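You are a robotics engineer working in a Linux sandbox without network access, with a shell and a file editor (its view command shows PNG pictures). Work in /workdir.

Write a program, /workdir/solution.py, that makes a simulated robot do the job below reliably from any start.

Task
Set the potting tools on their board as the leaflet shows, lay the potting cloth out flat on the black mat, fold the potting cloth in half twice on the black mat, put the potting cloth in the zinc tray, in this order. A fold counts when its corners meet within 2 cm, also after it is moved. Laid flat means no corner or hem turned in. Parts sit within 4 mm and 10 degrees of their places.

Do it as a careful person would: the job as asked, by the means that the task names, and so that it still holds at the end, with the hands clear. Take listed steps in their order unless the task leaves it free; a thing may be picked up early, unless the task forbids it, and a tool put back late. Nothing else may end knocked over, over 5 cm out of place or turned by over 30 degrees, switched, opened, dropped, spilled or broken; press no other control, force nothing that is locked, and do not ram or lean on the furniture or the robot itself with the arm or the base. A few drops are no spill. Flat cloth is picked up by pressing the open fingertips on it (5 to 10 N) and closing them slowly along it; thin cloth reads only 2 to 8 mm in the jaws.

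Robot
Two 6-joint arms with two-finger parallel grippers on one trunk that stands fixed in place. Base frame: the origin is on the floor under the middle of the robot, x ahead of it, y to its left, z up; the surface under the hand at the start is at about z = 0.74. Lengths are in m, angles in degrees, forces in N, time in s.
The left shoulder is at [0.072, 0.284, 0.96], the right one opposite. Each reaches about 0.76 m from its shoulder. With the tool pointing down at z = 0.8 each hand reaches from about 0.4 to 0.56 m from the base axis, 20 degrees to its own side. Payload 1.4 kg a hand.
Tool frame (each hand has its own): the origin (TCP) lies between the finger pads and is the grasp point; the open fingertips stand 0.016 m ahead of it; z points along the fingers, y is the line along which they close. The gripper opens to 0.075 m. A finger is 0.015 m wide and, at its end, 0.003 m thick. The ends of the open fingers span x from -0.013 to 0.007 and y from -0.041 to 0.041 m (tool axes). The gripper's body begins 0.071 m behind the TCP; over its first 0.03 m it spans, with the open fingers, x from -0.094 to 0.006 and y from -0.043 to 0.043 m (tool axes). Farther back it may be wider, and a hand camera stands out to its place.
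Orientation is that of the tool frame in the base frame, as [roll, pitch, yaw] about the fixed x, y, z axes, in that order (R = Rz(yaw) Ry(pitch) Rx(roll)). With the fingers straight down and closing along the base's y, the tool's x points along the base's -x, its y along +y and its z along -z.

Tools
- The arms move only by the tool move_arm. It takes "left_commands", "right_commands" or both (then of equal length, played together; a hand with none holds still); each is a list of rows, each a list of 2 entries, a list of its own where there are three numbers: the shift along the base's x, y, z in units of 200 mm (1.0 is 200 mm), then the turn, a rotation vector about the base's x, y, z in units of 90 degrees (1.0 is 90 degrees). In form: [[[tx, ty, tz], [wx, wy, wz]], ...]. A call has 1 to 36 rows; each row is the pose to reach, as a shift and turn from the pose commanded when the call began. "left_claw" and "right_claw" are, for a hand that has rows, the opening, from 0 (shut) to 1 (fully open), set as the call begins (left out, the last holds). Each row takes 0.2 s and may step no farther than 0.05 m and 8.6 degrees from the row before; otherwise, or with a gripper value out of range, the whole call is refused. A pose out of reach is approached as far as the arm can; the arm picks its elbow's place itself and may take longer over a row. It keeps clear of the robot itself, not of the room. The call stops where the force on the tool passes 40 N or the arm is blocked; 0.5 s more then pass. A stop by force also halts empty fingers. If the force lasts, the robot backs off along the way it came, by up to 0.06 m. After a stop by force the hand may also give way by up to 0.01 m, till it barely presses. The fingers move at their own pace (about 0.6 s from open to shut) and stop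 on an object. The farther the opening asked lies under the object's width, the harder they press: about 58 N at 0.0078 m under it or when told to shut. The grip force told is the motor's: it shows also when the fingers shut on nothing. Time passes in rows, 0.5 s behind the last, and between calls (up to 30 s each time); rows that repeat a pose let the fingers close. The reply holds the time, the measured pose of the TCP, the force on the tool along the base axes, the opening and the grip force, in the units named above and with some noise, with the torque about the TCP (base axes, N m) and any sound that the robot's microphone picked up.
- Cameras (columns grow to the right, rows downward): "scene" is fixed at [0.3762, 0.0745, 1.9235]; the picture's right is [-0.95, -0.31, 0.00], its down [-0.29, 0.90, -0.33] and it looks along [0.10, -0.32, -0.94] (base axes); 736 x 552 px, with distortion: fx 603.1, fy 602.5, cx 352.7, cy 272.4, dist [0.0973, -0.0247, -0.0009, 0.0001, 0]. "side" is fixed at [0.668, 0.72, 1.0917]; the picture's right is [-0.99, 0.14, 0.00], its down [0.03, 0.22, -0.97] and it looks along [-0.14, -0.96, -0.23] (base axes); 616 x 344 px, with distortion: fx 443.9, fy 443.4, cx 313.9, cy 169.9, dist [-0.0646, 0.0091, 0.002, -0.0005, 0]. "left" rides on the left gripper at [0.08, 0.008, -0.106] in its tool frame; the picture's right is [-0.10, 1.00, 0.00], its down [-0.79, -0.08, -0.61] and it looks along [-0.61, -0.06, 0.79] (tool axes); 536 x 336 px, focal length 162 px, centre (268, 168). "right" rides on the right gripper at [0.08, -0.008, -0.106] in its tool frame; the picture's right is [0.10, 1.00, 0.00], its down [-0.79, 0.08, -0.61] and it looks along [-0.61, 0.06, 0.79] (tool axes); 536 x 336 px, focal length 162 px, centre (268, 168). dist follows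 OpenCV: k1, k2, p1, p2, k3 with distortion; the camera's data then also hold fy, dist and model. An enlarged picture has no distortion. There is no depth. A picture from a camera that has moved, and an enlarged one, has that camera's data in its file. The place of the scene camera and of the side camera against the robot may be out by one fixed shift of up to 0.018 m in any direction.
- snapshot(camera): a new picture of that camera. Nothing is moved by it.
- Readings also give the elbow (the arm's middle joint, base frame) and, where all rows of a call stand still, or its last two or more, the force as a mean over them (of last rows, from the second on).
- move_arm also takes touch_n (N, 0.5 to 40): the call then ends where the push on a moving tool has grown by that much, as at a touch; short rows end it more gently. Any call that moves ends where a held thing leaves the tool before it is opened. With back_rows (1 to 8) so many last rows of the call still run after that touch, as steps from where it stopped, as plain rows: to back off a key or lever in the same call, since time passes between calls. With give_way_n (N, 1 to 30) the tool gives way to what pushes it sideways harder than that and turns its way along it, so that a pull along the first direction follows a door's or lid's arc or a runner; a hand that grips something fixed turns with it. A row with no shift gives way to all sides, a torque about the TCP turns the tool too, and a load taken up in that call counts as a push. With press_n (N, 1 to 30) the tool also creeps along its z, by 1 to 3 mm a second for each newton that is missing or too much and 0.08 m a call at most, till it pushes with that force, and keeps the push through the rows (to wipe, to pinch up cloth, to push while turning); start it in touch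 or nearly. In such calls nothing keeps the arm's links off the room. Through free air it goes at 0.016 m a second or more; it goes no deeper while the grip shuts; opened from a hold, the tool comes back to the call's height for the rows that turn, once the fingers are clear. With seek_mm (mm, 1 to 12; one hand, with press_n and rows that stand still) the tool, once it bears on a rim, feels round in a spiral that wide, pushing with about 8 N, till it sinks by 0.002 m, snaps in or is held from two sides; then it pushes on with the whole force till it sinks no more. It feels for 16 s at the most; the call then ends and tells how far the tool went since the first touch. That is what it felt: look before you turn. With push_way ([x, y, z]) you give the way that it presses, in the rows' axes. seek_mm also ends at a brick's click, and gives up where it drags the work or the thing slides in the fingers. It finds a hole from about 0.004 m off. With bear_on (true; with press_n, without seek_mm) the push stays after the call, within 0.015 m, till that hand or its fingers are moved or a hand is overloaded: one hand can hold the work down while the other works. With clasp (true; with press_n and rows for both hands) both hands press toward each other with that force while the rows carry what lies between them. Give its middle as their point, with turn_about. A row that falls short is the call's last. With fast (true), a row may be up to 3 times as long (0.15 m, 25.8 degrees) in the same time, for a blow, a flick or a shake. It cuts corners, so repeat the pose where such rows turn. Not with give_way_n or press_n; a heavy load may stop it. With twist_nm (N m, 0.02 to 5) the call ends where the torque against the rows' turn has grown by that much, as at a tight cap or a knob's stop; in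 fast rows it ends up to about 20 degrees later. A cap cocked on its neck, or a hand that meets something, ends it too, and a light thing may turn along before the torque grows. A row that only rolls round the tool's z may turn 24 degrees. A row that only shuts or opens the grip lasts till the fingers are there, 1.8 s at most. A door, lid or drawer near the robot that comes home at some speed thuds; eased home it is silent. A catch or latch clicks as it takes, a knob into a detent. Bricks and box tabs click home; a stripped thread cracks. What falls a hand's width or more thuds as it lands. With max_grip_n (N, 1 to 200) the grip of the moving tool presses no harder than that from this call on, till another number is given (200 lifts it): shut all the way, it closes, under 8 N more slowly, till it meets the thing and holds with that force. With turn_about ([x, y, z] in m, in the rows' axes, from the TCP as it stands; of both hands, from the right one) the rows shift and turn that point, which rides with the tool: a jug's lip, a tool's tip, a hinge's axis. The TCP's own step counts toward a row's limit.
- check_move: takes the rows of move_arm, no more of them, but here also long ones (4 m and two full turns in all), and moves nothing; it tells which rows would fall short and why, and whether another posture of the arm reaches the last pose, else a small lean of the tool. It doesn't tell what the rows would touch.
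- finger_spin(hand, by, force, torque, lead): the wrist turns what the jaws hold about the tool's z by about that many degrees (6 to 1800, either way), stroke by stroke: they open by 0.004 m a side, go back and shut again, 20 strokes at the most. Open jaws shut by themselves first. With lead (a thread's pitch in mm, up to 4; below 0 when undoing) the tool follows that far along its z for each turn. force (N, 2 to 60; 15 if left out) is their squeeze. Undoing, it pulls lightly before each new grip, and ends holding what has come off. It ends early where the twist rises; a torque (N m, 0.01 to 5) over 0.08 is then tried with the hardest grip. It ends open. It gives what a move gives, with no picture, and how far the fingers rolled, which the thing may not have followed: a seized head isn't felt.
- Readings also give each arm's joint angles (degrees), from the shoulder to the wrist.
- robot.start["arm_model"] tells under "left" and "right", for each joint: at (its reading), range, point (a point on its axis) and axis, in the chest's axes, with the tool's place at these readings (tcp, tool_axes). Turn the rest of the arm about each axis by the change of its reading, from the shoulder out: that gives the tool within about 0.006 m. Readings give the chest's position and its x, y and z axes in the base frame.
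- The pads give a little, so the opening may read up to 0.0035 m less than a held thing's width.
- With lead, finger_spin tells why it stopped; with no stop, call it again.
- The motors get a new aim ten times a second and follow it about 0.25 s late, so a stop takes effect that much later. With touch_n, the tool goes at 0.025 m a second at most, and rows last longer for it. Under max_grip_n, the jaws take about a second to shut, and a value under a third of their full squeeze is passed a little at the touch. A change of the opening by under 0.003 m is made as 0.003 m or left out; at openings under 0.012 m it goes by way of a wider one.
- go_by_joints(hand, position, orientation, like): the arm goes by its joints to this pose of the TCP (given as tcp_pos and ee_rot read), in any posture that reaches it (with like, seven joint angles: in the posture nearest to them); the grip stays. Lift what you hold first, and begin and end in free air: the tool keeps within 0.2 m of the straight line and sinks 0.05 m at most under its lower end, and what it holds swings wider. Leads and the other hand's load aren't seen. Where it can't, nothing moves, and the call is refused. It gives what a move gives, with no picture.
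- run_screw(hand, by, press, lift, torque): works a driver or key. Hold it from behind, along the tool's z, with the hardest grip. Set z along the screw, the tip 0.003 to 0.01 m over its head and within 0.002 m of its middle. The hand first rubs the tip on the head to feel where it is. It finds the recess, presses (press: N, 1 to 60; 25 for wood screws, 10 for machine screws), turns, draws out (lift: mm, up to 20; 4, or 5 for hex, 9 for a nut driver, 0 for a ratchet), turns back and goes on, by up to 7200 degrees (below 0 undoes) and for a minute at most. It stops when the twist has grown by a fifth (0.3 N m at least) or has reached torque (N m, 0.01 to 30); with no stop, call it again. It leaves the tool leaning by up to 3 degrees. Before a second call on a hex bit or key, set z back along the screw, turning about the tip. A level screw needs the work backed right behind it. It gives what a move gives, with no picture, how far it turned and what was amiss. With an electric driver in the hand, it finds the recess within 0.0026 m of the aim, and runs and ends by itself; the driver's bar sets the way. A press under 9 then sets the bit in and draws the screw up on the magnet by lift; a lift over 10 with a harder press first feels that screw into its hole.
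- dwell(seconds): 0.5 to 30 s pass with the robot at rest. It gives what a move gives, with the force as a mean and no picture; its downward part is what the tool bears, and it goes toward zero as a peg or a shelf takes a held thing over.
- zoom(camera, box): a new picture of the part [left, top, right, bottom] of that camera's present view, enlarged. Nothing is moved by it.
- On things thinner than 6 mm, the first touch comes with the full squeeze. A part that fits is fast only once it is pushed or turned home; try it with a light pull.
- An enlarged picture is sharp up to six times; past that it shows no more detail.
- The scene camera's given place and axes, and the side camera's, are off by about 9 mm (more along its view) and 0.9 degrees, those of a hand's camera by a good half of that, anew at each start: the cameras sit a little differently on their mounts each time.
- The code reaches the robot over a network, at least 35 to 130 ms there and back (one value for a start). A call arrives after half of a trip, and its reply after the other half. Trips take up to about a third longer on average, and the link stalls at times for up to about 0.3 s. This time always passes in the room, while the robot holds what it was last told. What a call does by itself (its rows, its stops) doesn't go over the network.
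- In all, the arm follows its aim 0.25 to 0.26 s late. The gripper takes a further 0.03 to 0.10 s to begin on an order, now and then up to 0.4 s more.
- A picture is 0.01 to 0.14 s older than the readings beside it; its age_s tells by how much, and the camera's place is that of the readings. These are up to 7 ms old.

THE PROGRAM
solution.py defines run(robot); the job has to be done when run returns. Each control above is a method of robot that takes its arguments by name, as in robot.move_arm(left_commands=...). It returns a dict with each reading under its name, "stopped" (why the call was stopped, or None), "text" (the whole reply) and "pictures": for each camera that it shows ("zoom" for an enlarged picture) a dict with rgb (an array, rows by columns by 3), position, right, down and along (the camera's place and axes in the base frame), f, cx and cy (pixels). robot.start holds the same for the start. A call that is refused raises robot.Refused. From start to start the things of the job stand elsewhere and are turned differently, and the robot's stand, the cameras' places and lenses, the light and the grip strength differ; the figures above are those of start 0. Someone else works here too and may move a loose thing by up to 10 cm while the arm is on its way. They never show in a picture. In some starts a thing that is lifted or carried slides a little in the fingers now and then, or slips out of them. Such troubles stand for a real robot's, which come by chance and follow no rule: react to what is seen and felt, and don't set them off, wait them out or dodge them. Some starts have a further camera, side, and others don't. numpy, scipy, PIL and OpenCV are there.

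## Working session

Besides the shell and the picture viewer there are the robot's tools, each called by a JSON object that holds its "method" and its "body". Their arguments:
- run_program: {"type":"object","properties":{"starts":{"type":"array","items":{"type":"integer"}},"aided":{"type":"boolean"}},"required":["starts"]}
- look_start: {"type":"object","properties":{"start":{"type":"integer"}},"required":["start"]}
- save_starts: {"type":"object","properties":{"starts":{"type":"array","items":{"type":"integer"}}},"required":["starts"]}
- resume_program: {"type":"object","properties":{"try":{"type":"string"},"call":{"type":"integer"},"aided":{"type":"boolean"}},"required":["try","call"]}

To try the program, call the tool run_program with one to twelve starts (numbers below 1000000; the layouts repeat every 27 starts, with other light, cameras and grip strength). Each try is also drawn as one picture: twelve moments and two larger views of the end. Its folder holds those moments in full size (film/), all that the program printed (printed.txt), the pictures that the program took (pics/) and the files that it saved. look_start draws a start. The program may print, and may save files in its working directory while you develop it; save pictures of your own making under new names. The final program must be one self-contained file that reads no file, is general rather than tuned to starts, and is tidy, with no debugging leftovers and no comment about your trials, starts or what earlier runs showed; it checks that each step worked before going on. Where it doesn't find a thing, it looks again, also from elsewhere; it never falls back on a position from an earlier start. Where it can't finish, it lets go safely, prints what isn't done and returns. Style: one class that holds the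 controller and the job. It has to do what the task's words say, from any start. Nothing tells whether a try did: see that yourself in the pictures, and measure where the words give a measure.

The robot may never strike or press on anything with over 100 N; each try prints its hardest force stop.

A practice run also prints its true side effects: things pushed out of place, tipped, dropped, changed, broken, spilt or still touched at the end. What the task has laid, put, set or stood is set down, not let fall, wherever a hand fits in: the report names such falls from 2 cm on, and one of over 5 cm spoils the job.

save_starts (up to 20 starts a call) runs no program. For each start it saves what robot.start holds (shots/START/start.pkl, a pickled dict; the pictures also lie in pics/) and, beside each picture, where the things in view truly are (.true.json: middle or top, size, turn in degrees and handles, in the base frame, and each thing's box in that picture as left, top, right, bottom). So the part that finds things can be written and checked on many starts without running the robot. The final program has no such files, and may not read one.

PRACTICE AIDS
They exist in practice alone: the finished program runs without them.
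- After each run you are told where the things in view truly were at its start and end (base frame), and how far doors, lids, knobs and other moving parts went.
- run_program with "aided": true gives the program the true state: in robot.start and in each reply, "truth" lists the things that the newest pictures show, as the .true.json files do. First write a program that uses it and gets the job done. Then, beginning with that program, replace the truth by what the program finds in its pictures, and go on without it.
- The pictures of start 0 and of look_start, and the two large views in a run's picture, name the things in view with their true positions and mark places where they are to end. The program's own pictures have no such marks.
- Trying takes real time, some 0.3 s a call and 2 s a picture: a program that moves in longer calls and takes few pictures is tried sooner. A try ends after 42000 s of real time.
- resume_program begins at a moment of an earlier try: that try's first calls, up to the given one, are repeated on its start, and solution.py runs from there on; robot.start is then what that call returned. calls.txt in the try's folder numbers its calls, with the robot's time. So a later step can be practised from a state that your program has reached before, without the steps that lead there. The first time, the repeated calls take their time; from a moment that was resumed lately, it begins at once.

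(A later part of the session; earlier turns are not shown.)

```bash
cd /workdir && grep -B3 "tow grip 0.0[12]" runs/087_start100/dev.txt runs/085_start68/dev.txt | cut -c1-170; sed -n '1403,1414p' runs/088_start122/calls.txt | cut -c1-260; cat exp/devhead.py | head -60; python - <<'E'
from PIL import Image
fs=['runs/088_start122/scoop_%d.png'%k for k in (1413,1435,1456,1467)]+['runs/087_start100/scoop_%d.png'%k for k in (959,983)]
W=Image.new('RGB',(1350,640))
for i,f in enumerate(fs):
    im=Image.open(f);im.thumbnail((450,320));W.paste(im,(i%3*450,i//3*320))
W.save('tmp/m.png')
E
```

```text
runs/087_start100/dev.txt-   tow 1.6364979708101068 ('right', 0.017499999999999998) size [0.187 0.19  0.194 0.2  ]
runs/087_start100/dev.txt-   shift right [-0.6  4.6] 0.93 known 0.70
runs/087_start100/dev.txt-   [stop] 958 stopped in row 1 (right hand): the force on the tool passed its limit 
runs/087_start100/dev.txt:   tow grip 0.0182 [-2.6 -6.7 -0.8]
1403 2226.8 s move_arm
1404 2228.0 s move_arm
1405 2229.1 s move_arm
1406 2230.5 s move_arm
1407 2231.5 s move_arm
1408 2232.6 s move_arm
1409 2234.0 s move_arm
1410 2235.0 s move_arm
1411 2236.0 s move_arm
1412 2236.9 s move_arm
1413 2237.1 s zoom
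1414 2238.0 s go_by_joints


import pickle, time, glob, os
from PIL import Image
np.set_printoptions(precision=3, suppress=True, linewidth=200)
LOG = open('dev.txt', 'w')
def log(*a):
    print(*a, file=LOG); LOG.flush()
def slim(cam):
    return {k: v for k, v in vars(cam).items() if k not in ('image', 'tones', 'maps')}
def things(r):
    return {t['name']: t for t in r['truth']}
class Counted:
    def __init__(s, robot):
        s._cap = [3200]; s._r = robot; s.start = robot.start; s.Refused = robot.Refused; s.n = 0; s.real = {}; s.truth = {t['name']: t for t in robot.start.get('truth', [])}
    def __getattr__(s, k):
        f = getattr(s._r, k)
        def g(**a):
            s.n += 1
            t0 = time.time(); r = f(**a); key = k + ('P' if 'press_n' in a else ''); s.real[key] = s.real.get(key, 0) + time.time() - t0
            if r.get('clock',0)>getattr(s,'_cap',[1e9])[0]: s._cap[0]+=60;raise TimeoutError
            if r.get('truth'): s.truth.update({t['name']: t for t in r['truth']})
            if r.get('stopped'): log('   [stop]', s.n, r['stopped'][:70])
            if 'short' in r.get('text',''): i=r['text'].index('short');log('   [short]',s.n,r['text'][max(0,i-80):i+120].replace('\n',' '))
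            return r
        return g
def ck_key(r): return 'ck_%.1f_%.3f_%.3f' % (r['clock'], r['left_tcp_pos'][0], r['right_tcp_pos'][1])
def checkpoint(j, name=''):
    j.reading = j.robot.dwell(seconds=0.5)
    d = {k: v for k, v in vars(j).items() if k not in ('robot', 'reading', 'sightings')}
    d['_n'] = j.robot.n; d['_pos'] = (j.reading['clock'], j.reading['left_tcp_pos'], j.reading['right_tcp_pos'])
    pickle.dump(d, open('ck_%d.pkl' % j.robot.n, 'wb')); log('CHECKPOINT', name, 'call', j.robot.n, 'clock', j.reading['clock'])
def restore(robot):
    r = robot.start; best = None
    for f in sorted(glob.glob('/workdir/runs/*/ck_*.pkl'))[::-1][:400]:
        d = pickle.load(open(f, 'rb')); c, l, rr = d['_pos']
        e = abs(c - r['clock']) * .01 + norm(np.subtract(l, r['left_tcp_pos'])) + norm(np.subtract(rr, r['right_tcp_pos']))
        if best is None or e < best[0]: best = (e, d, f)
        if e < 3e-4: break
    log('restored', best[2], best[0])
    j = PottingJob.__new__(PottingJob); vars(j).update(best[1]); j.robot = Counted(robot); j.robot.n = j._n; j.reading = r
    j.aim_lost=dict.fromkeys(HANDS,True);vars(j).setdefault('rolls',{});vars(j).setdefault('handled',set())
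    if j.band['left'].ndim==1: j.band={h:np.tile(FRICTION_BAND,(2,1)) for h in HANDS}
    return j
def ortho_view(cam, T, half, res):
    xs = np.arange(-half, half, res) + res / 2
    X, Y = np.meshgrid(xs, xs[::-1]); return sample(cam.rgb, project(cam, apply(T, np.stack([X, Y, 0 * X], -1))))
def box_round(cam, P, margin=8):
    u = project(cam, P); lo = u.min(0) - margin; hi = u.max(0) + margin; h, w = cam.rgb.shape[:2]
    return [max(0, lo[0]), max(0, lo[1]), min(w, hi[0]), min(h, hi[1])]
FRAMES = []
def frame(im, label=''):
    im = np.ascontiguousarray(im); cv2.putText(im, str(label), (4, 16), 0, .55, (255, 255, 0), 1)
    Image.fromarray(im).save('f_%03d.png' % len(FRAMES)); FRAMES.append(label)grep: runs/085_start68/dev.txt: No such file or directory
```

View /workdir/tmp/m.png

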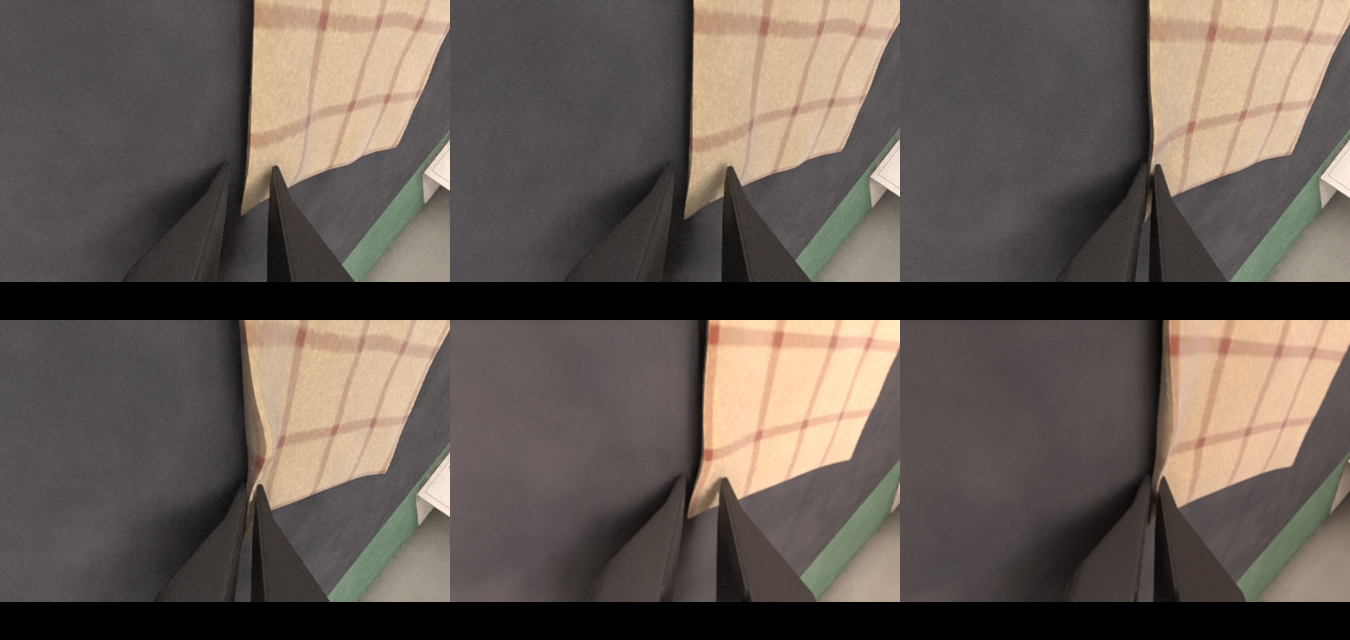

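```bash
cd /workdir && cp -r src tmp/src_c30a && python - <<'E'
from ed import *
f='src/q_fold.py'
sub(f,'''        """Slides the parted fingers this far inward round a crease and shuts them, lower and deeper where they miss a layer."""''','''        """Slides the parted fingers this far inward round a crease and shuts them: higher if they stick on the mat, deeper if they miss a layer."""''')
sub(f,'''            self.work_jaws([hand], 0, 2, max_grip_n=25)
            log('   tow grip\'''','''            self.work_jaws([hand], 0, 2, max_grip_n=25)
            if self.gap(hand) > WAD:
                self.settle(hand, shifted(goal, 0.003 * UP), 0.001, 2)
                self.work_jaws([hand], 0, 2, max_grip_n=25)
            log('   tow grip\'''')
sub(f,"if self.gap(hand) < (TWO_LAYERS if attempt < 4 else ONE_LAYER):","if not (TWO_LAYERS if attempt < 4 else ONE_LAYER) < self.gap(hand) < WAD:")
E
grep -A1 -E "^SMOOTH (001|003)" runs/088_start119/dev.txt | cut -c1-200; grep -A1 -E "^SMOOTH 005" runs/088_start122/dev.txt | cut -c1-200; python vv.py 4 330 runs/088_start119/v_00[13]_* runs/088_start122/v_005_* runs/087_start114/v_004_*
```

```text
SMOOTH 001_smooth share 0.894 flaw 56 astray 82 [33, 2, 13, 2] [19, 5, 8, 10] [9, 56, 12, 9] [39, 23] open 0.90 tshort [72, 27, 13, 47] z [1, 1, 1, 2] t 1288
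   pair score 5.54 worth 1.1 1.9 hold 3.2 len 0.339 dir 178 cost 1.3 fetch [0, 0]
--
SMOOTH 003_smooth share 0.908 flaw 57 astray 90 [1, 4, 12, 3] [2, 3, 13, 0] [13, 57, 11, 11] [39, 27] open 0.90 tshort [40, 44, 11, 14] z [1, 1, -1, 2] t 1351
   pair score 7.43 worth 1.9 1.9 hold 3.6 len 0.336 dir 89 cost 0.0 fetch [0, 0]
SMOOTH 005_smooth share 0.820 flaw 56 astray 103 [4, 2, 2, 29] [6, 2, 3, 19] [53, 6, 56, 29] [43, 57] open 0.82 tshort [51, 7, 127, 60] z [1, 1, 1, 1] t 1439
   pair score 5.69 worth 1.4 1.8 hold 2.2 len 0.331 dir 87 cost 0.0 fetch [0, 0]
```

View /workdir/tmp/m.png

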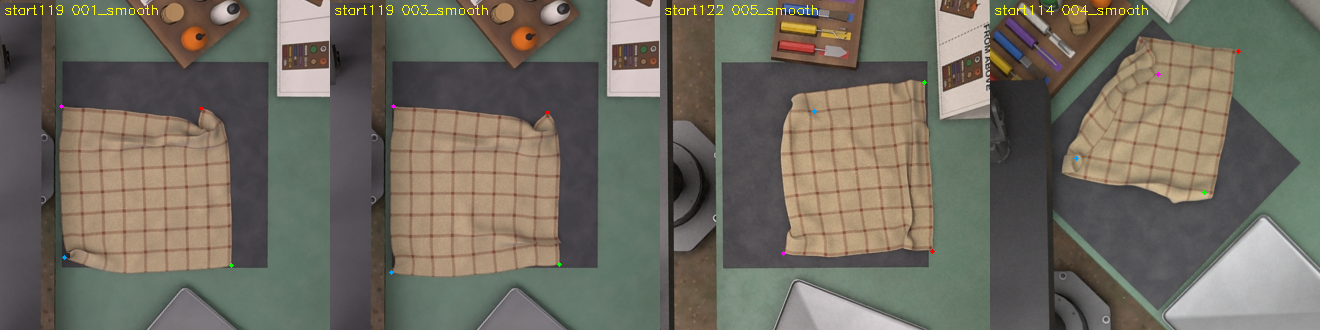

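```bash
cd /workdir && python - <<'E'
from ed import *
f='src/p_cloth.py'
sub(f,'''or gets no better; gives the last view of it and its state."""''','''or gets no better.

        Gives the last view of it, its state, and whether a side had to be unrolled."""''')
sub(f,'''                    worn = self.draw_corner(state, goal, worn)
        return view, state
''','''                    worn = self.draw_corner(state, goal, worn)
        return view, state, pulls > 0
''')
sub(f,'''        A corner that stays turned in can only be ironed out from above, so the cloth is then turned over."""''','''        A corner or hem that stays turned under can only be ironed out from above, so the cloth is then turned over."""''')
sub(f,"stalled, widest, turns, overturn = 0, 0.0, 0, False","stalled, widest, turns, tucked, overturn = 0, 0.0, 0, 0, False")
sub(f,"view, state = self.smooth(trailing, 0 if overturn else 20)","view, state, pulled = self.smooth(trailing, 0 if overturn else 20)")
sub(f,'''            overturn = not overturn and view.share > 0.93 and state.missing.max() > max(1.4 * FLAT_FLAW, state.short.max())
''','''            tucked = 0 if overturn else tucked + (pulled and view.share > 0.6)
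            overturn = tucked > 1 or (not overturn and view.share > 0.93 and state.missing.max() > max(1.4 * FLAT_FLAW, state.short.max()))
''')
E
grep -n "self.smooth(" src/*.py exp/*.py | head; cat mock.py | head -70
```

```text
src/p_cloth.py:516:            view, state, pulled = self.smooth(trailing, 0 if overturn else 20)
# kinematic stand-in for the robot: catches crashes and infeasible plans offline
exec(open('/workdir/dev.py').read())
import time
def log(*a):
    if VERB: print(*a)
VERB=True
def dev_hang(j): pass
def dev_end(j): pass
def TT(t,z=None):
    c=t.get('centre',t.get('top'));return flat_pose(c[0],c[1],c[2] if z is None else z,math.radians(t['yaw']))
def layout(i):
    t={}
    for k in (i%27+27,i%27):
        if k<40: t.update(truth(k))
    for f in glob.glob('/workdir/tmp/truth_%d.pkl'%(i%27)): t={**pickle.load(open(f,'rb')),**t}
    if 'kit tray' in t: t.setdefault('zinc tray',t['kit tray'])
    if i%27==10: t.setdefault('black mat',{'top':[.416,.19,.742],'yaw':-90})
    return t
class Mock:
    class Refused(Exception): pass
    def __init__(s,i):
        s.start=start(i);s.cmd={h:read_pose(s.start,h) for h in HANDS};s.gap={h:.075 for h in HANDS};s.clock=0;s.tex=None;s.width=.002;s.maxspan=9;s.calls=0;s.stuck={};s.far=0
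    def read(s):
        r={'stopped':None,'clock':s.clock,'text':''};P={h:s.stuck.get(h,s.cmd[h]).copy() for h in HANDS}
        d=apply(P['left'],FINGERTIP)-apply(P['right'],FINGERTIP)
        if max(s.gap.values())<.005 and norm(d)>s.maxspan and P['left'][2,3]>1:
            for h in HANDS: P[h][:3,3]-=SIDE[h]*unit(d)*(norm(d)-s.maxspan)*.25
        for h in HANDS:
            r[h+'_tcp_pos']=P[h][:3,3].tolist();r[h+'_ee_rot']=Rotation.from_matrix(P[h][:3,:3]).as_euler('xyz',degrees=True).tolist();r[h+'_finger_gap']=s.gap[h];r[h+'_ft_force']=[0,0,0];r[h+'_grip_force']=0;r[h+'_joint angles']=[0]*7
        return r
    def move_arm(s,**k):
        s.calls+=1
        for h in HANDS:
            rows=k.get(h+'_commands')
            if rows is None: continue
            assert 1<=len(rows)<=36;A=s.cmd[h];last=A;m=3 if k.get('fast') else 1
            for t,w in rows:
                T=pose(turn(np.array(w)*math.pi/2)@A[:3,:3],A[:3,3]+np.array(t)*.2);S=inverse(last)@T
                assert norm(S[:3,3])<=.05*m and norm(turn_of(S))<=math.radians(8.6)*m,('row too long',norm(S[:3,3]),norm(turn_of(S)));last=T
                s.far+=solve_arm(h,T)[1]<-.05 and h not in s.stuck
            s.cmd[h]=last;n=len(rows)
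            if 'press_n' in k and h not in s.stuck:
                s.stuck[h]=last;s.cmd[h]=shifted(last,(k['press_n']+3)*give(h,solve_arm(h,last)[0])[1])
            elif 'press_n' not in k: s.stuck.pop(h,0)
            if h+'_claw' in k: s.gap[h]=max(s.width,k[h+'_claw']*.075)
        s.clock+=.2*n+.6;return s.read()
    def go_by_joints(s,hand,position,orientation,like=None):
        s.cmd[hand]=pose(Rotation.from_euler('xyz',orientation,degrees=True).as_matrix(),position);s.stuck.pop(hand,0);s.clock+=1;return s.read()
    def dwell(s,seconds): s.clock+=seconds;return s.read()
    def cam(s,name,box=None):
        p=dict(s.start['pictures'][name]);h,w=p['rgb'].shape[:2]
        if name in HANDS:
            T=s.cmd[name]@MOUNT[name];p.update(position=T[:3,3],right=T[:3,0],down=T[:3,1],along=T[:3,2])
        if box is not None:
            assert box[2]>box[0] and box[3]>box[1] and box[0]>=0 and box[1]>=0 and box[2]<=w and box[3]<=h,box
            k=min(736/(box[2]-box[0]),736/(box[3]-box[1]));w,h=int(k*(box[2]-box[0])),int(k*(box[3]-box[1]))
            p.update(f=p['f']*k,fy=p.get('fy',p['f'])*k,cx=(p['cx']-box[0])*k,cy=(p['cy']-box[1])*k,dist=None)
        c=camera_of(p);P=on_plane(c,np.stack(np.meshgrid(np.arange(w),np.arange(h)),-1),MAT_Z)
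        p['rgb']=sample(s.tex,(P[...,:2]-s.org)/.001);return p
    def snapshot(s,camera): return {'pictures':{camera:s.cam(camera)}}
    def zoom(s,camera,box): return {'pictures':{'zoom':s.cam(camera,box)}}
def mock_job(i):
    r=Mock(i);j=PottingJob(r);t=layout(i)
    j.band={h:np.zeros((2,6)) for h in HANDS};j.learn_friction=lambda *a:0;j.calibrated=True;j.scene_pose=j.scene.T;j.gains={k:np.ones(3) for k in j.gains}
    j.park()
    j.mat=TT(t['black mat'],MAT_Z);j.board=TT(t['tool board'],BOARD_Z);j.tray=TT(t['zinc tray'],TRAY_Z)
    return j,t
def board_talls(j):
    return {n:[solid(j.board@pose(p=[x,y,h/2-.01]),(0,0,h/2),r)] for n,x,y,r,h in (('blower',.041,.136,.025,.112),('bottle',-.043,.136,.021,.126),('spool',.041,.066,.019,.05),('tub',-.043,.066,.025,.047))}
def paint(j,rgb=None,mask=None,shift=(0,0),yaw=0):
```

```bash
cd /workdir && cp solution.py tmp/sol_088.py && cat src/[a-m]_*.py > tmp/now.py && diff <(head -n $(( $(wc -l < tmp/now.py) + 10 )) tmp/sol_088.py) tmp/now.py | grep -v '^<' | cut -c1-190 | head -220
```

```text
682c682,685
---
> TOW_HEIGHT, TOW_GAP, PINCH_FORCE, WIDE_GAP = 0.035, 0.03, 7, 0.06
> LEAFLET_FOOT, TABLE_END = (0.252, 0.11), 0.645
> # What the jaws read at the least on a ridge of one layer of cloth and of two; more than the last is a crumpled wad.
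> ONE_LAYER, TWO_LAYERS, WAD = 0.001, 0.00285, 0.009
906a910,933
> def turned(ways, angle):
>     return [direction(heading(way) + angle) for way in ways]
> 
> 
> def top_shortfall(view, corners, k):
>     """How far the uppermost layer of folded cloth ends short of a corner of the outline, as its stripes show, along each side."""
>     u, v = (unit(corners[k - i] - corners[k]) for i in (1, 3))
>     ticks = 0.028 + np.linspace(0, 2 * STRIPE_PERIOD, 60, endpoint=False)
>     red = np.minimum(plan_sample(view, view.red, corners[k] + ticks[:, None, None] * u + ticks[:, None] * v), 0.25)
>     phases = np.angle(np.array([red.mean(1), red.mean(0)]) @ np.exp(2j * math.pi * ticks / STRIPE_PERIOD))
>     return (phases / (2 * math.pi) * STRIPE_PERIOD + 0.008) % STRIPE_PERIOD - 0.008
> 
> 
> def folded_packet(view, creases):
>     """The cloth folded in four, with the ways that its creases face and how far its layers have slipped; None if it is not so folded."""
>     if view is None or not 0.19 < view.share < 0.32:
>         return None
>     packet = oblong(view, creases[1])
>     packet.view, packet.creases = view, (across(packet.facing) * np.sign(across(packet.facing) @ creases[0]), packet.facing)
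>     short = top_shortfall(view, packet.corners, (packet.corners @ sum(packet.creases)).argmin())
>     packet.slip = max(norm(np.maximum(short - 0.004, 0)), packet.sides.max() - HALF_SIDE - 0.009)
>     return packet
> 
> 
1144a1172,1183
> def tines_raised(cam, T):
>     """How much more clearly the rake's tines show as lines that bend up than as lines that bend down; it takes a view from the side."""
>     eye, poses, scores = apply(inverse(T), cam.T[:3, 3]), poses_round(T, T[:3, :3], [0, 0, 0.02, 0.004, 0, 0], [0, 0, 0.004, 0.001, 0, 0]), []
>     for ends in (((88, 0, 0), (99, 0, 0)), ((101, 0, 3), (104, 0, 10)), ((101, 0, -3), (104, 0, -10))):
>         lines = np.vstack([np.linspace(*ends, 6) + [0, y, 0] for y in (-10, 0, 10)]) / 1000
>         beside = 0.002 * unit(np.cross(np.subtract(*ends), eye - lines.mean(0)))
>         left, middle, right = (np.log(sample(cam.image, project(cam, placed(poses, lines + s * beside))).mean(2) + 30) for s in (-1, 0, 1))
>         ridge = np.abs(middle - np.median([left, middle, right], 0))
>         scores.append((ridge / (ridge + 0.1)).mean(1))
>     return ((scores[0] + scores[1]).max() - (scores[0] + scores[2]).max()) * (abs(eye[1]) > 0.35 * abs(eye[2]))
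> 
> 
1153c1192
---
>         scores.append((step / (step + 0.1)).mean(1).max() + (0.4 * tines_raised(cam, P) if 4 in item.eighths else 0.0))
1250c1289,1290
---
>         self.poses, self.first_seen, self.rolls, self.decoys = {}, {}, {}, []
>         self.handled, self.delivered, self.seated, self.inspected = set(), set(), set(), set()
1421,1422c1461,1462
---
>     def survey(self, least):
>         """Finds mat, board and tray in the scene camera and fits that camera's pose to them; tells whether this share of their edges showed."""
1433,1434d1472
1436c1474,1477
---
>         if fit.share > least:
>             self.scene_pose, self.mat, self.board = nudged(cam.T, fit.v), slid(mat, fit.v[6:9]), slid(board, fit.v[9:])
>             self.tray = find_tray(moved_camera(cam, self.scene_pose))[0]
>         return self.tray is not None
1603c1644
---
>             paths = {h: (self.swing if self.tray is None else self.way_to)(h, self.parking[h]) for h in group if not self.parked(h)}
1890,1891c1931,1932
---
>     def check_seat(self, hand, item):
>         """Counts an item as seated if a hand's camera shows it in its seat."""
1894c1935
---
>             return
1902c1943
---
>             return
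1904c1945,1946
---
>         if item.name not in self.rolls:
>             self.seated.add(item.name)
2087a2130
>         self.delivered.discard(item.name)
2154,2156c2197,2200
---
>         if final:
>             self.delivered.add(item.name)
>             self.check_seat(hand, item)
>         elif item.name in self.rolls:
2159a2204,2221
>     def inspect_seat(self, item):
>         """Looks from close by whether an item that the scene camera does not show in its seat is there."""
>         seat, elsewhere = self.board @ item.seat, self.poses.pop(item.name, None)
>         options = {h: self.best_tilts(h, item, seat, item.grasps, 90) for h in HANDS}
>         hand = min(HANDS, key=lambda h: options[h][0].min())
>         T, self.poses[item.name] = (options[hand][1] @ item.grasps)[options[hand][0].argmin()], seat
>         self.travel(hand, self.hover_over(hand, T), item.opening, still=0)
>         self.follow({hand: [T @ STAND_OFF]}, 0.03, still=3)
>         self.check_seat(hand, item)
>         self.follow({hand: [self.hover_over(hand, T)]}, 0.03, still=0)
>         log('   INSPECTED', item.name, item.name in self.seated)  # DEV
>         if item.name in self.seated:
>             self.inspected.add(item.name)
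>         elif elsewhere is None:
>             del self.poses[item.name]
>         else:
>             self.poses[item.name] = elsewhere
> 
2185a2248,2250
>     def at_seat(self, item):
>         return item.name in self.poses and norm((self.poses[item.name] - self.board @ item.seat)[:3, 3]) < 0.01
> 
2190c2255
---
>             self.review([item for item in KIT if tries[item.name] < 7 and item.name not in self.inspected])
2193c2258
---
>                 return all(map(self.at_seat, KIT))
2195a2261,2262
>             if item.name in self.delivered and not self.at_seat(item):
>                 self.inspect_seat(item)
2198c2265,2266
---
>             if item.name not in self.seated:
>                 self.bring_item(item)
2357,2358c2425,2428
---
>     def drag_tray(self, by, wary=True):
>         """Takes the tray by the rim that faces the mat, lifts that over the mat's edge and draws the tray by a shift.
> 
>         When wary, the hand leaves off if the tray, half hidden by the arm, seems to have been moved."""
2370c2440
---
>             if not wary or norm((find_tray(self.picture("scene"), self.tray)[0] - self.tray)[:2, 3]) < 0.02:
2380c2450
---
>             self.drag_tray(0.03 * unit(way), False)
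2386c2456
---
>         for attempt in range(4):
2393c2463
---
>                                + norm(by) + 20 * self.off_table(shifted(self.tray, by), TRAY_HALF)), attempt % 2 == 0)
2400c2470
---
>         for attempt in range(6):
2402c2472
---
>                 self.drag_tray(self.strayed("tray"), attempt % 2 == 0)
2408,2487d2477
```

```bash
cd /workdir && sed -n 70,120p mock.py; cat t107.py | head -30; ls -t t1[0-9][0-9].py | head -8
```

```text
def paint(j,rgb=None,mask=None,shift=(0,0),yaw=0):
    r=j.robot;r.org=j.mat[:2,3]-.6;G=lift_to(plan_points(j.mat[:2,3],.6),MAT_Z);tex=np.zeros(G.shape,np.uint8);tex[:]=TABLE_GREEN
    tex[(np.abs(apply(inverse(j.mat),G)[...,:2])<MAT_HALF).all(2)]=(75,73,75)
    if rgb is not None:
        px=(apply(inverse(flat_pose(*(j.mat[:2,3]+shift),0,yaw)),G)[...,:2])/.001+len(rgb)/2
        m=sample(mask,px)>.5;tex[m]=sample(rgb,px)[m]
    r.tex=tex
def saved_cloth(f):
    rgb=np.array(Image.open(f).convert('RGB'))[::-1].copy();c=NS(rgb=rgb);develop(c,colour_gain(rgb))
    unk=np.zeros((600,600),bool);unk[:,:62]=1
    unk|=cv2.dilate(cv2.morphologyEx(((c.tones[...,0]>.24)&(c.tones[...,2]<4.75)).astype(np.uint8),cv2.MORPH_OPEN,np.ones((25,25),np.uint8)),np.ones((9,9),np.uint8))>0
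    return np.clip(c.image,0,255).astype(np.uint8),cloth_view(np.zeros(2),c.tones,unk).mask
# tow feasibility for all layouts after making room
exec(open('mock.py').read());VERB=False
def room(j):
    j.homes={'board':j.board,'tray':j.tray}
    for _ in range(3):
        p=j.plan_board_aside()
        if p is None: break
        j.board=shifted(j.board,p.by)
    j.poses={it.name:j.board@it.seat for it in KIT}
    def drag(by): j.tray=shifted(j.tray,by)
    j.drag_tray=drag;j.clear_tray();del j.drag_tray
def laid_out(i):
    j,t=mock_job(i);f='tmp/room_%d.pkl'%i
    if os.path.exists(f): j.board,j.tray,j.homes=pickle.load(open(f,'rb'));j.poses={it.name:j.board@it.seat for it in KIT}
    else: room(j);pickle.dump((j.board,j.tray,j.homes),open(f,'wb'))
    return j
import os
if __name__=='__main__':
  for i in map(int,sys.argv[1:]):
    j=laid_out(i);to=j.to_tray();o=[]
    for d in (-.07,.08):
      m=j.mat[:2,3]+d*to
      for chir in (1,-1):
        apex=m+.135*to;along=-direction(heading(to)+chir*math.pi/4);back=-direction(heading(to)-chir*math.pi/4);p=apex+.01*back+.03*along;by=j.tray[:2,3]-m
        t0=time.time();pl=j.plan_tow(p,lift_to(back,0.),by+.015*to);o.append('%.1f%s tilt %.2f>%.2f %.0fs'%(pl.cost,pl.hand[0],pl.run/.025,math.atan2(pl.plans[pl.hand][-1][:2,2]@back,-pl.plans[pl.hand][-1][2,2]),time.time()-t0) if pl.cost<50 else 'inf')
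    print(i,'tray',j.tray[:2,3].round(2),'dist %.2f'%norm(j.tray[:2,3]-j.mat[:2,3]),'end %.2f'%norm(p+by+.015*to-SHOULDER['right'][:2]),o,flush=True)
t141.py
t143.py
t142.py
t140.py
t139.py
t138.py
t137.py
t136.py
```

```bash
cd /workdir && cat dev.py | head -20; ls runs/088_start111/ | grep -E "^(v_|ck_)" | grep -v near | tr '\n' ' '; cat > t144.py <<'E'
# smoke test of the cloth stage on painted views
exec(open('t107.py').read().split("if __name__")[0]);VERB=True
import re
for n in set(re.findall(r'\b(dev_\w+)\(',''.join(open(f).read() for f in glob.glob('src/*.py')))): globals()[n]=lambda *a: None
def vl(f):
    d=pickle.load(open(f,'rb'));rgb=cv2.imdecode(d['rgb'],1);n=rgb.shape[0];unk=np.unpackbits(d['unk'])[:n*n].reshape(n,n)>0
    V=cloth_view(d['origin'],d['tones'].astype(np.float32),unk);c=NS(rgb=rgb);develop(c,G);return np.clip(c.image,0,255).astype(np.uint8),V.mask,V
d='runs/088_start111';G=pickle.load(open(sorted(glob.glob(d+'/ck_*'))[0],'rb'))['gains']['scene']
j=laid_out(3);j.track_furniture=lambda c:None
def show(f,at=None):
    rgb,m,V=vl(f);paint(j,rgb,m,(0,0) if at is None else at-j.mat[:2,3]-(V.middle-V.origin-len(rgb)/2000))
show(sorted(glob.glob(d+'/v_*smooth*'))[-1]);w=j.fold_once();print('fold1',w)
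show(sorted(glob.glob(d+'/v_*strip*'))[-1]);j.robot.width=.004;c=j.fold_again(np.array([0,-1.]));print('fold2',c)
P=sorted(glob.glob(d+'/v_*packet*'))[-1];show(P);j.robot.width=.005
def dev_laid(j): show(P,j.tray[:2,3])
print('stow',j.stow_cloth(c,.0115))
show(P);j.spreads=iter(range(3));print('redo',j.lay_flat())
show(P,j.tray[:2,3]);j.spreads=iter(range(3));print('redo tray',j.lay_flat())
show('runs/088_start108/v_013_smooth.pkl');j.spreads=iter(range(4));j.robot.width=.002;print('tucked',j.lay_flat())
E
time python t144.py 2>&1 | grep -v "stroke\|pinch \|moved\|shift" | cut -c1-150
```

```text
import json,glob,sys,os,pickle
from PIL import Image
_src=''.join(open(f).read() for f in sorted(glob.glob('/workdir/src/[a-y]_*.py')));open('/workdir/tmp/_all.py','w').write(_src);exec(compile(_src,'/workdir/tmp/_all.py','exec'))
from tr import *
from tools_m import montage
np.set_printoptions(precision=4,suppress=True,linewidth=160)
def load(png):
    d=json.load(open(png[:-4]+'.json')); d['rgb']=np.array(Image.open(png).convert('RGB')); return camera_of(d)
def save(name,im): Image.fromarray(np.asarray(im).astype(np.uint8)).save(name)
def ortho(cam,T,x0,x1,y0,y1,res):
    xs=np.arange(x0,x1,res)+res/2; ys=np.arange(y1,y0,-res)-res/2
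    X,Y=np.meshgrid(xs,ys); return sample(cam.rgb,project(cam,apply(T,np.stack([X,Y,0*X],-1))))

def last(n=1):
    d=sorted(glob.glob('/workdir/runs/*'));k=sorted(set(os.path.basename(x)[:3] for x in d))[-n]
    return [x for x in d if os.path.basename(x).startswith(k)]
def cam_from(d,gain=None):
    c=NS(**d);develop(c,colour_gain(c.rgb) if gain is None else gain)
    return cover(c,d['covered']) if 'covered' in d else c
def dots(im,px,col=(0,255,255),r=0):
ck_469.pkl ck_632.pkl ck_667.pkl ck_721.pkl ck_759.pkl v_000_round.pkl v_001_round.pkl v_002_round.pkl v_003_smooth.pkl v_004_smooth.pkl v_005_smooth.pkl v_006_smooth.pkl v_007_smooth.pkl v_014_fold1.pkl v_015_strip.pkl v_016_strip.pkl v_017_strip.pkl v_018_strip.pkl v_019_strip.pkl v_022_fold2.pkl v_023_packet.pkl v_024_packet.pkl v_025_packet.pkl v_027_tray.pkl v_028_tray.pkl Traceback (most recent call last):
  File "/workdir/t144.py", line 12, in <module>
    show(sorted(glob.glob(d+'/v_*smooth*'))[-1]);w=j.fold_once();print('fold1',w)
                                                   ~~~~~~~~~~~^^
  File "/workdir/tmp/_all.py", line 3241, in fold_once
    place = self.aim_fold(view, self.first_folds(view))
  File "/workdir/tmp/_all.py", line 3203, in aim_fold
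    if self.passable({h: [T, *place.plans[h]] for h, T in grip.poses.items()}):
       ~~~~~~~~~~~~~^^^^^^^^^^^^^^^^^^^^^^^^^^^^^^^^^^^^^^^^^^^^^^^^^^^^^^^^^^
  File "/workdir/tmp/_all.py", line 1750, in passable
    return shortfall(self.robot.check_move(**rows)) < 0.004
                     ^^^^^^^^^^^^^^^^^^^^^
AttributeError: 'Mock' object has no attribute 'check_move'
real	0m10.874s
user	0m10.314s
sys	0m0.832s
```

```bash
cd /workdir && sed -i 's/^    def dwell(s,seconds)/    def check_move(s,**k): return {"text":""}\n&/' mock.py && time python t144.py 2>&1 | grep -v "stroke\|pinch \|moved\|shift" | cut -c1-150
```

```text
fold1 [-0.9999 -0.0102]
   ridge left 0.004
   ridge left 0.004
fold2 (array([-0.1229, -0.9924]), array([-0.993 ,  0.1182]))
   tow 4.1323050603925795 ('left', 0.011250000000000001) size [0.2012 0.1874 0.1907 0.1932]
   tow grip 0.005 [-0. -0.  0.]
stow True
   pair score 3.63 worth 1.9 1.8 hold 0.1 len 0.168 dir 21 cost 0.4 fetch [0, 0]
   stretch 0.200 -> 0.500 0.500 0.005 0.005
   flip 0.034 -1
   lay way 180 cost 0.33 10.8 drag 0.07 len 0.29 [array([0.251, 0.35 ]), array([ 0.251, -0.15 ])]
   pair score 3.79 worth 1.9 1.8 hold 0.1 len 0.168 dir 21 cost 0.4 fetch [0, 0]
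   stretch 0.200 -> 0.500 0.500 0.005 0.005
   flip 0.034 -1
   lay way 180 cost 0.33 10.8 drag 0.07 len 0.29 [array([0.251, 0.35 ]), array([ 0.251, -0.15 ])]
   pair score 4.19 worth 2.0 1.9 hold -0.2 len 0.133 dir 85 cost 0.4 fetch [0, 0]
   stretch 0.182 -> 0.482 0.485 0.005 0.005
   flip 0.057 1
   lay way 20 cost 0.51 9.9 drag 0.0 len 0.29 [array([0.499 , 0.4082]), array([ 0.6655, -0.049 ])]
redo None
   pair score 2.49 worth 0.7 2.0 hold 0.2 len 0.177 dir 98 cost 2.1 fetch [0, 0]
   stretch 0.200 -> 0.500 0.500 0.005 0.005
   flip -0.027 -1
   lay way 180 cost 0.33 11.0 drag 0.07 len 0.29 [array([0.251, 0.35 ]), array([ 0.251, -0.15 ])]
   pair score 2.48 worth 0.7 2.0 hold 0.2 len 0.177 dir 98 cost 2.1 fetch [0, 0]
   stretch 0.200 -> 0.500 0.500 0.005 0.005
   flip -0.027 -1
   lay way 180 cost 0.33 11.0 drag 0.07 len 0.29 [array([0.251, 0.35 ]), array([ 0.251, -0.15 ])]
   pair score 2.33 worth 0.7 2.0 hold 0.2 len 0.181 dir 100 cost 2.1 fetch [0, 0]
   stretch 0.202 -> 0.472 0.472 0.005 0.005
   flip -0.025 1
   lay way 20 cost 0.48 13.3 drag 0.0 len 0.29 [array([0.5015, 0.3916]), array([ 0.663 , -0.0524])]
redo tray None
   pair score 6.50 worth 1.9 1.3 hold 3.3 len 0.334 dir 102 cost 0.0 fetch [0, 0]
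   stretch 0.328 -> 0.478 0.478 0.002 0.002
   flip -0.089 -1
   lay way -170 cost 0.28 13.4 drag 0.07 len 0.29 [array([0.2517, 0.3304]), array([ 0.3347, -0.1408])]
   pair score 5.94 worth 1.9 1.3 hold 3.3 len 0.334 dir 102 cost 0.0 fetch [0, 0]
   OVERTURN
   stretch 0.328 -> 0.478 0.478 0.002 0.002
   flip 0.089 1
   lay way 20 cost 0.50 9.1 drag 0.0 len 0.29 [array([0.5005, 0.3942]), array([ 0.664, -0.055])]
   pair score 6.98 worth 1.9 1.3 hold 3.3 len 0.334 dir 102 cost 0.0 fetch [0, 0]
   stretch 0.329 -> 0.479 0.479 0.002 0.002
   flip -0.089 -1
   lay way -170 cost 0.28 13.5 drag 0.07 len 0.29 [array([0.2516, 0.3306]), array([ 0.3348, -0.1409])]
   pair score 5.68 worth 1.4 1.5 hold 2.2 len 0.327 dir 103 cost 0.0 fetch [0, 0]
   stretch 0.321 -> 0.471 0.471 0.002 0.002
   flip 0.079 1
   lay way 10 cost 0.22 10.4 drag 0.035 len 0.29 [array([0.5279, 0.4071]), array([ 0.6097, -0.0568])]
tucked None
real	1m0.436s
user	1m3.884s
sys	0m1.846s
```

```bash
cd /workdir && cat > exp/p1.py <<'E'
_stage=dev_stage
def dev_stage(j,name,arg=None):
    _stage(j,name,arg)
    if name=='items' and not hasattr(j,'t_items'): j.t_items=j.reading['clock'];j.robot._cap[0]=max(min(j.t_items+1700,2550),j.t_items+1200)
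    if name=='fold1' and not getattr(j,'once',0): j.once=1;j.robot._cap[0]=max(j.robot._cap[0],j.reading['clock']+550)
def may_redo(j): return not hasattr(j,'redone') and j.robot._cap[0]-j.reading['clock']>600
def dev_redo(j):
    if may_redo(j) and int(j.reading['clock']*10)%4==0 and abs(wrap(4*heading(j.mat[:,0])))<1.5: j.redone=1;log('FORCED REDO from mat');return True
_stow=PottingJob.stow_cloth
def stow(j,*a):
    r=_stow(j,*a);log('STOWED',r,pairs(j))
    if r and may_redo(j): j.redone=1;log('FORCED REDO from tray');return False
    return r
PottingJob.stow_cloth=stow
_attempt=PottingJob.attempt
def attempt(j,step):
    for _ in range(3):
        try: return _attempt(j,step)
        except TimeoutError: raise
        except Exception: log('BUG',traceback.format_exc()[-900:]);j.leave_off()
PottingJob.attempt=attempt
def run(robot):
    j=PottingJob(Counted(robot));j.keep=0;j.robot._cap[0]=1500
    log('UNDONE',guarded(j.perform));guarded(dev_done,j)
E
./mk.sh clib ilib plib p1 && python -c "import solution" && rm -f dev.txt
```

```text
(no output)
```

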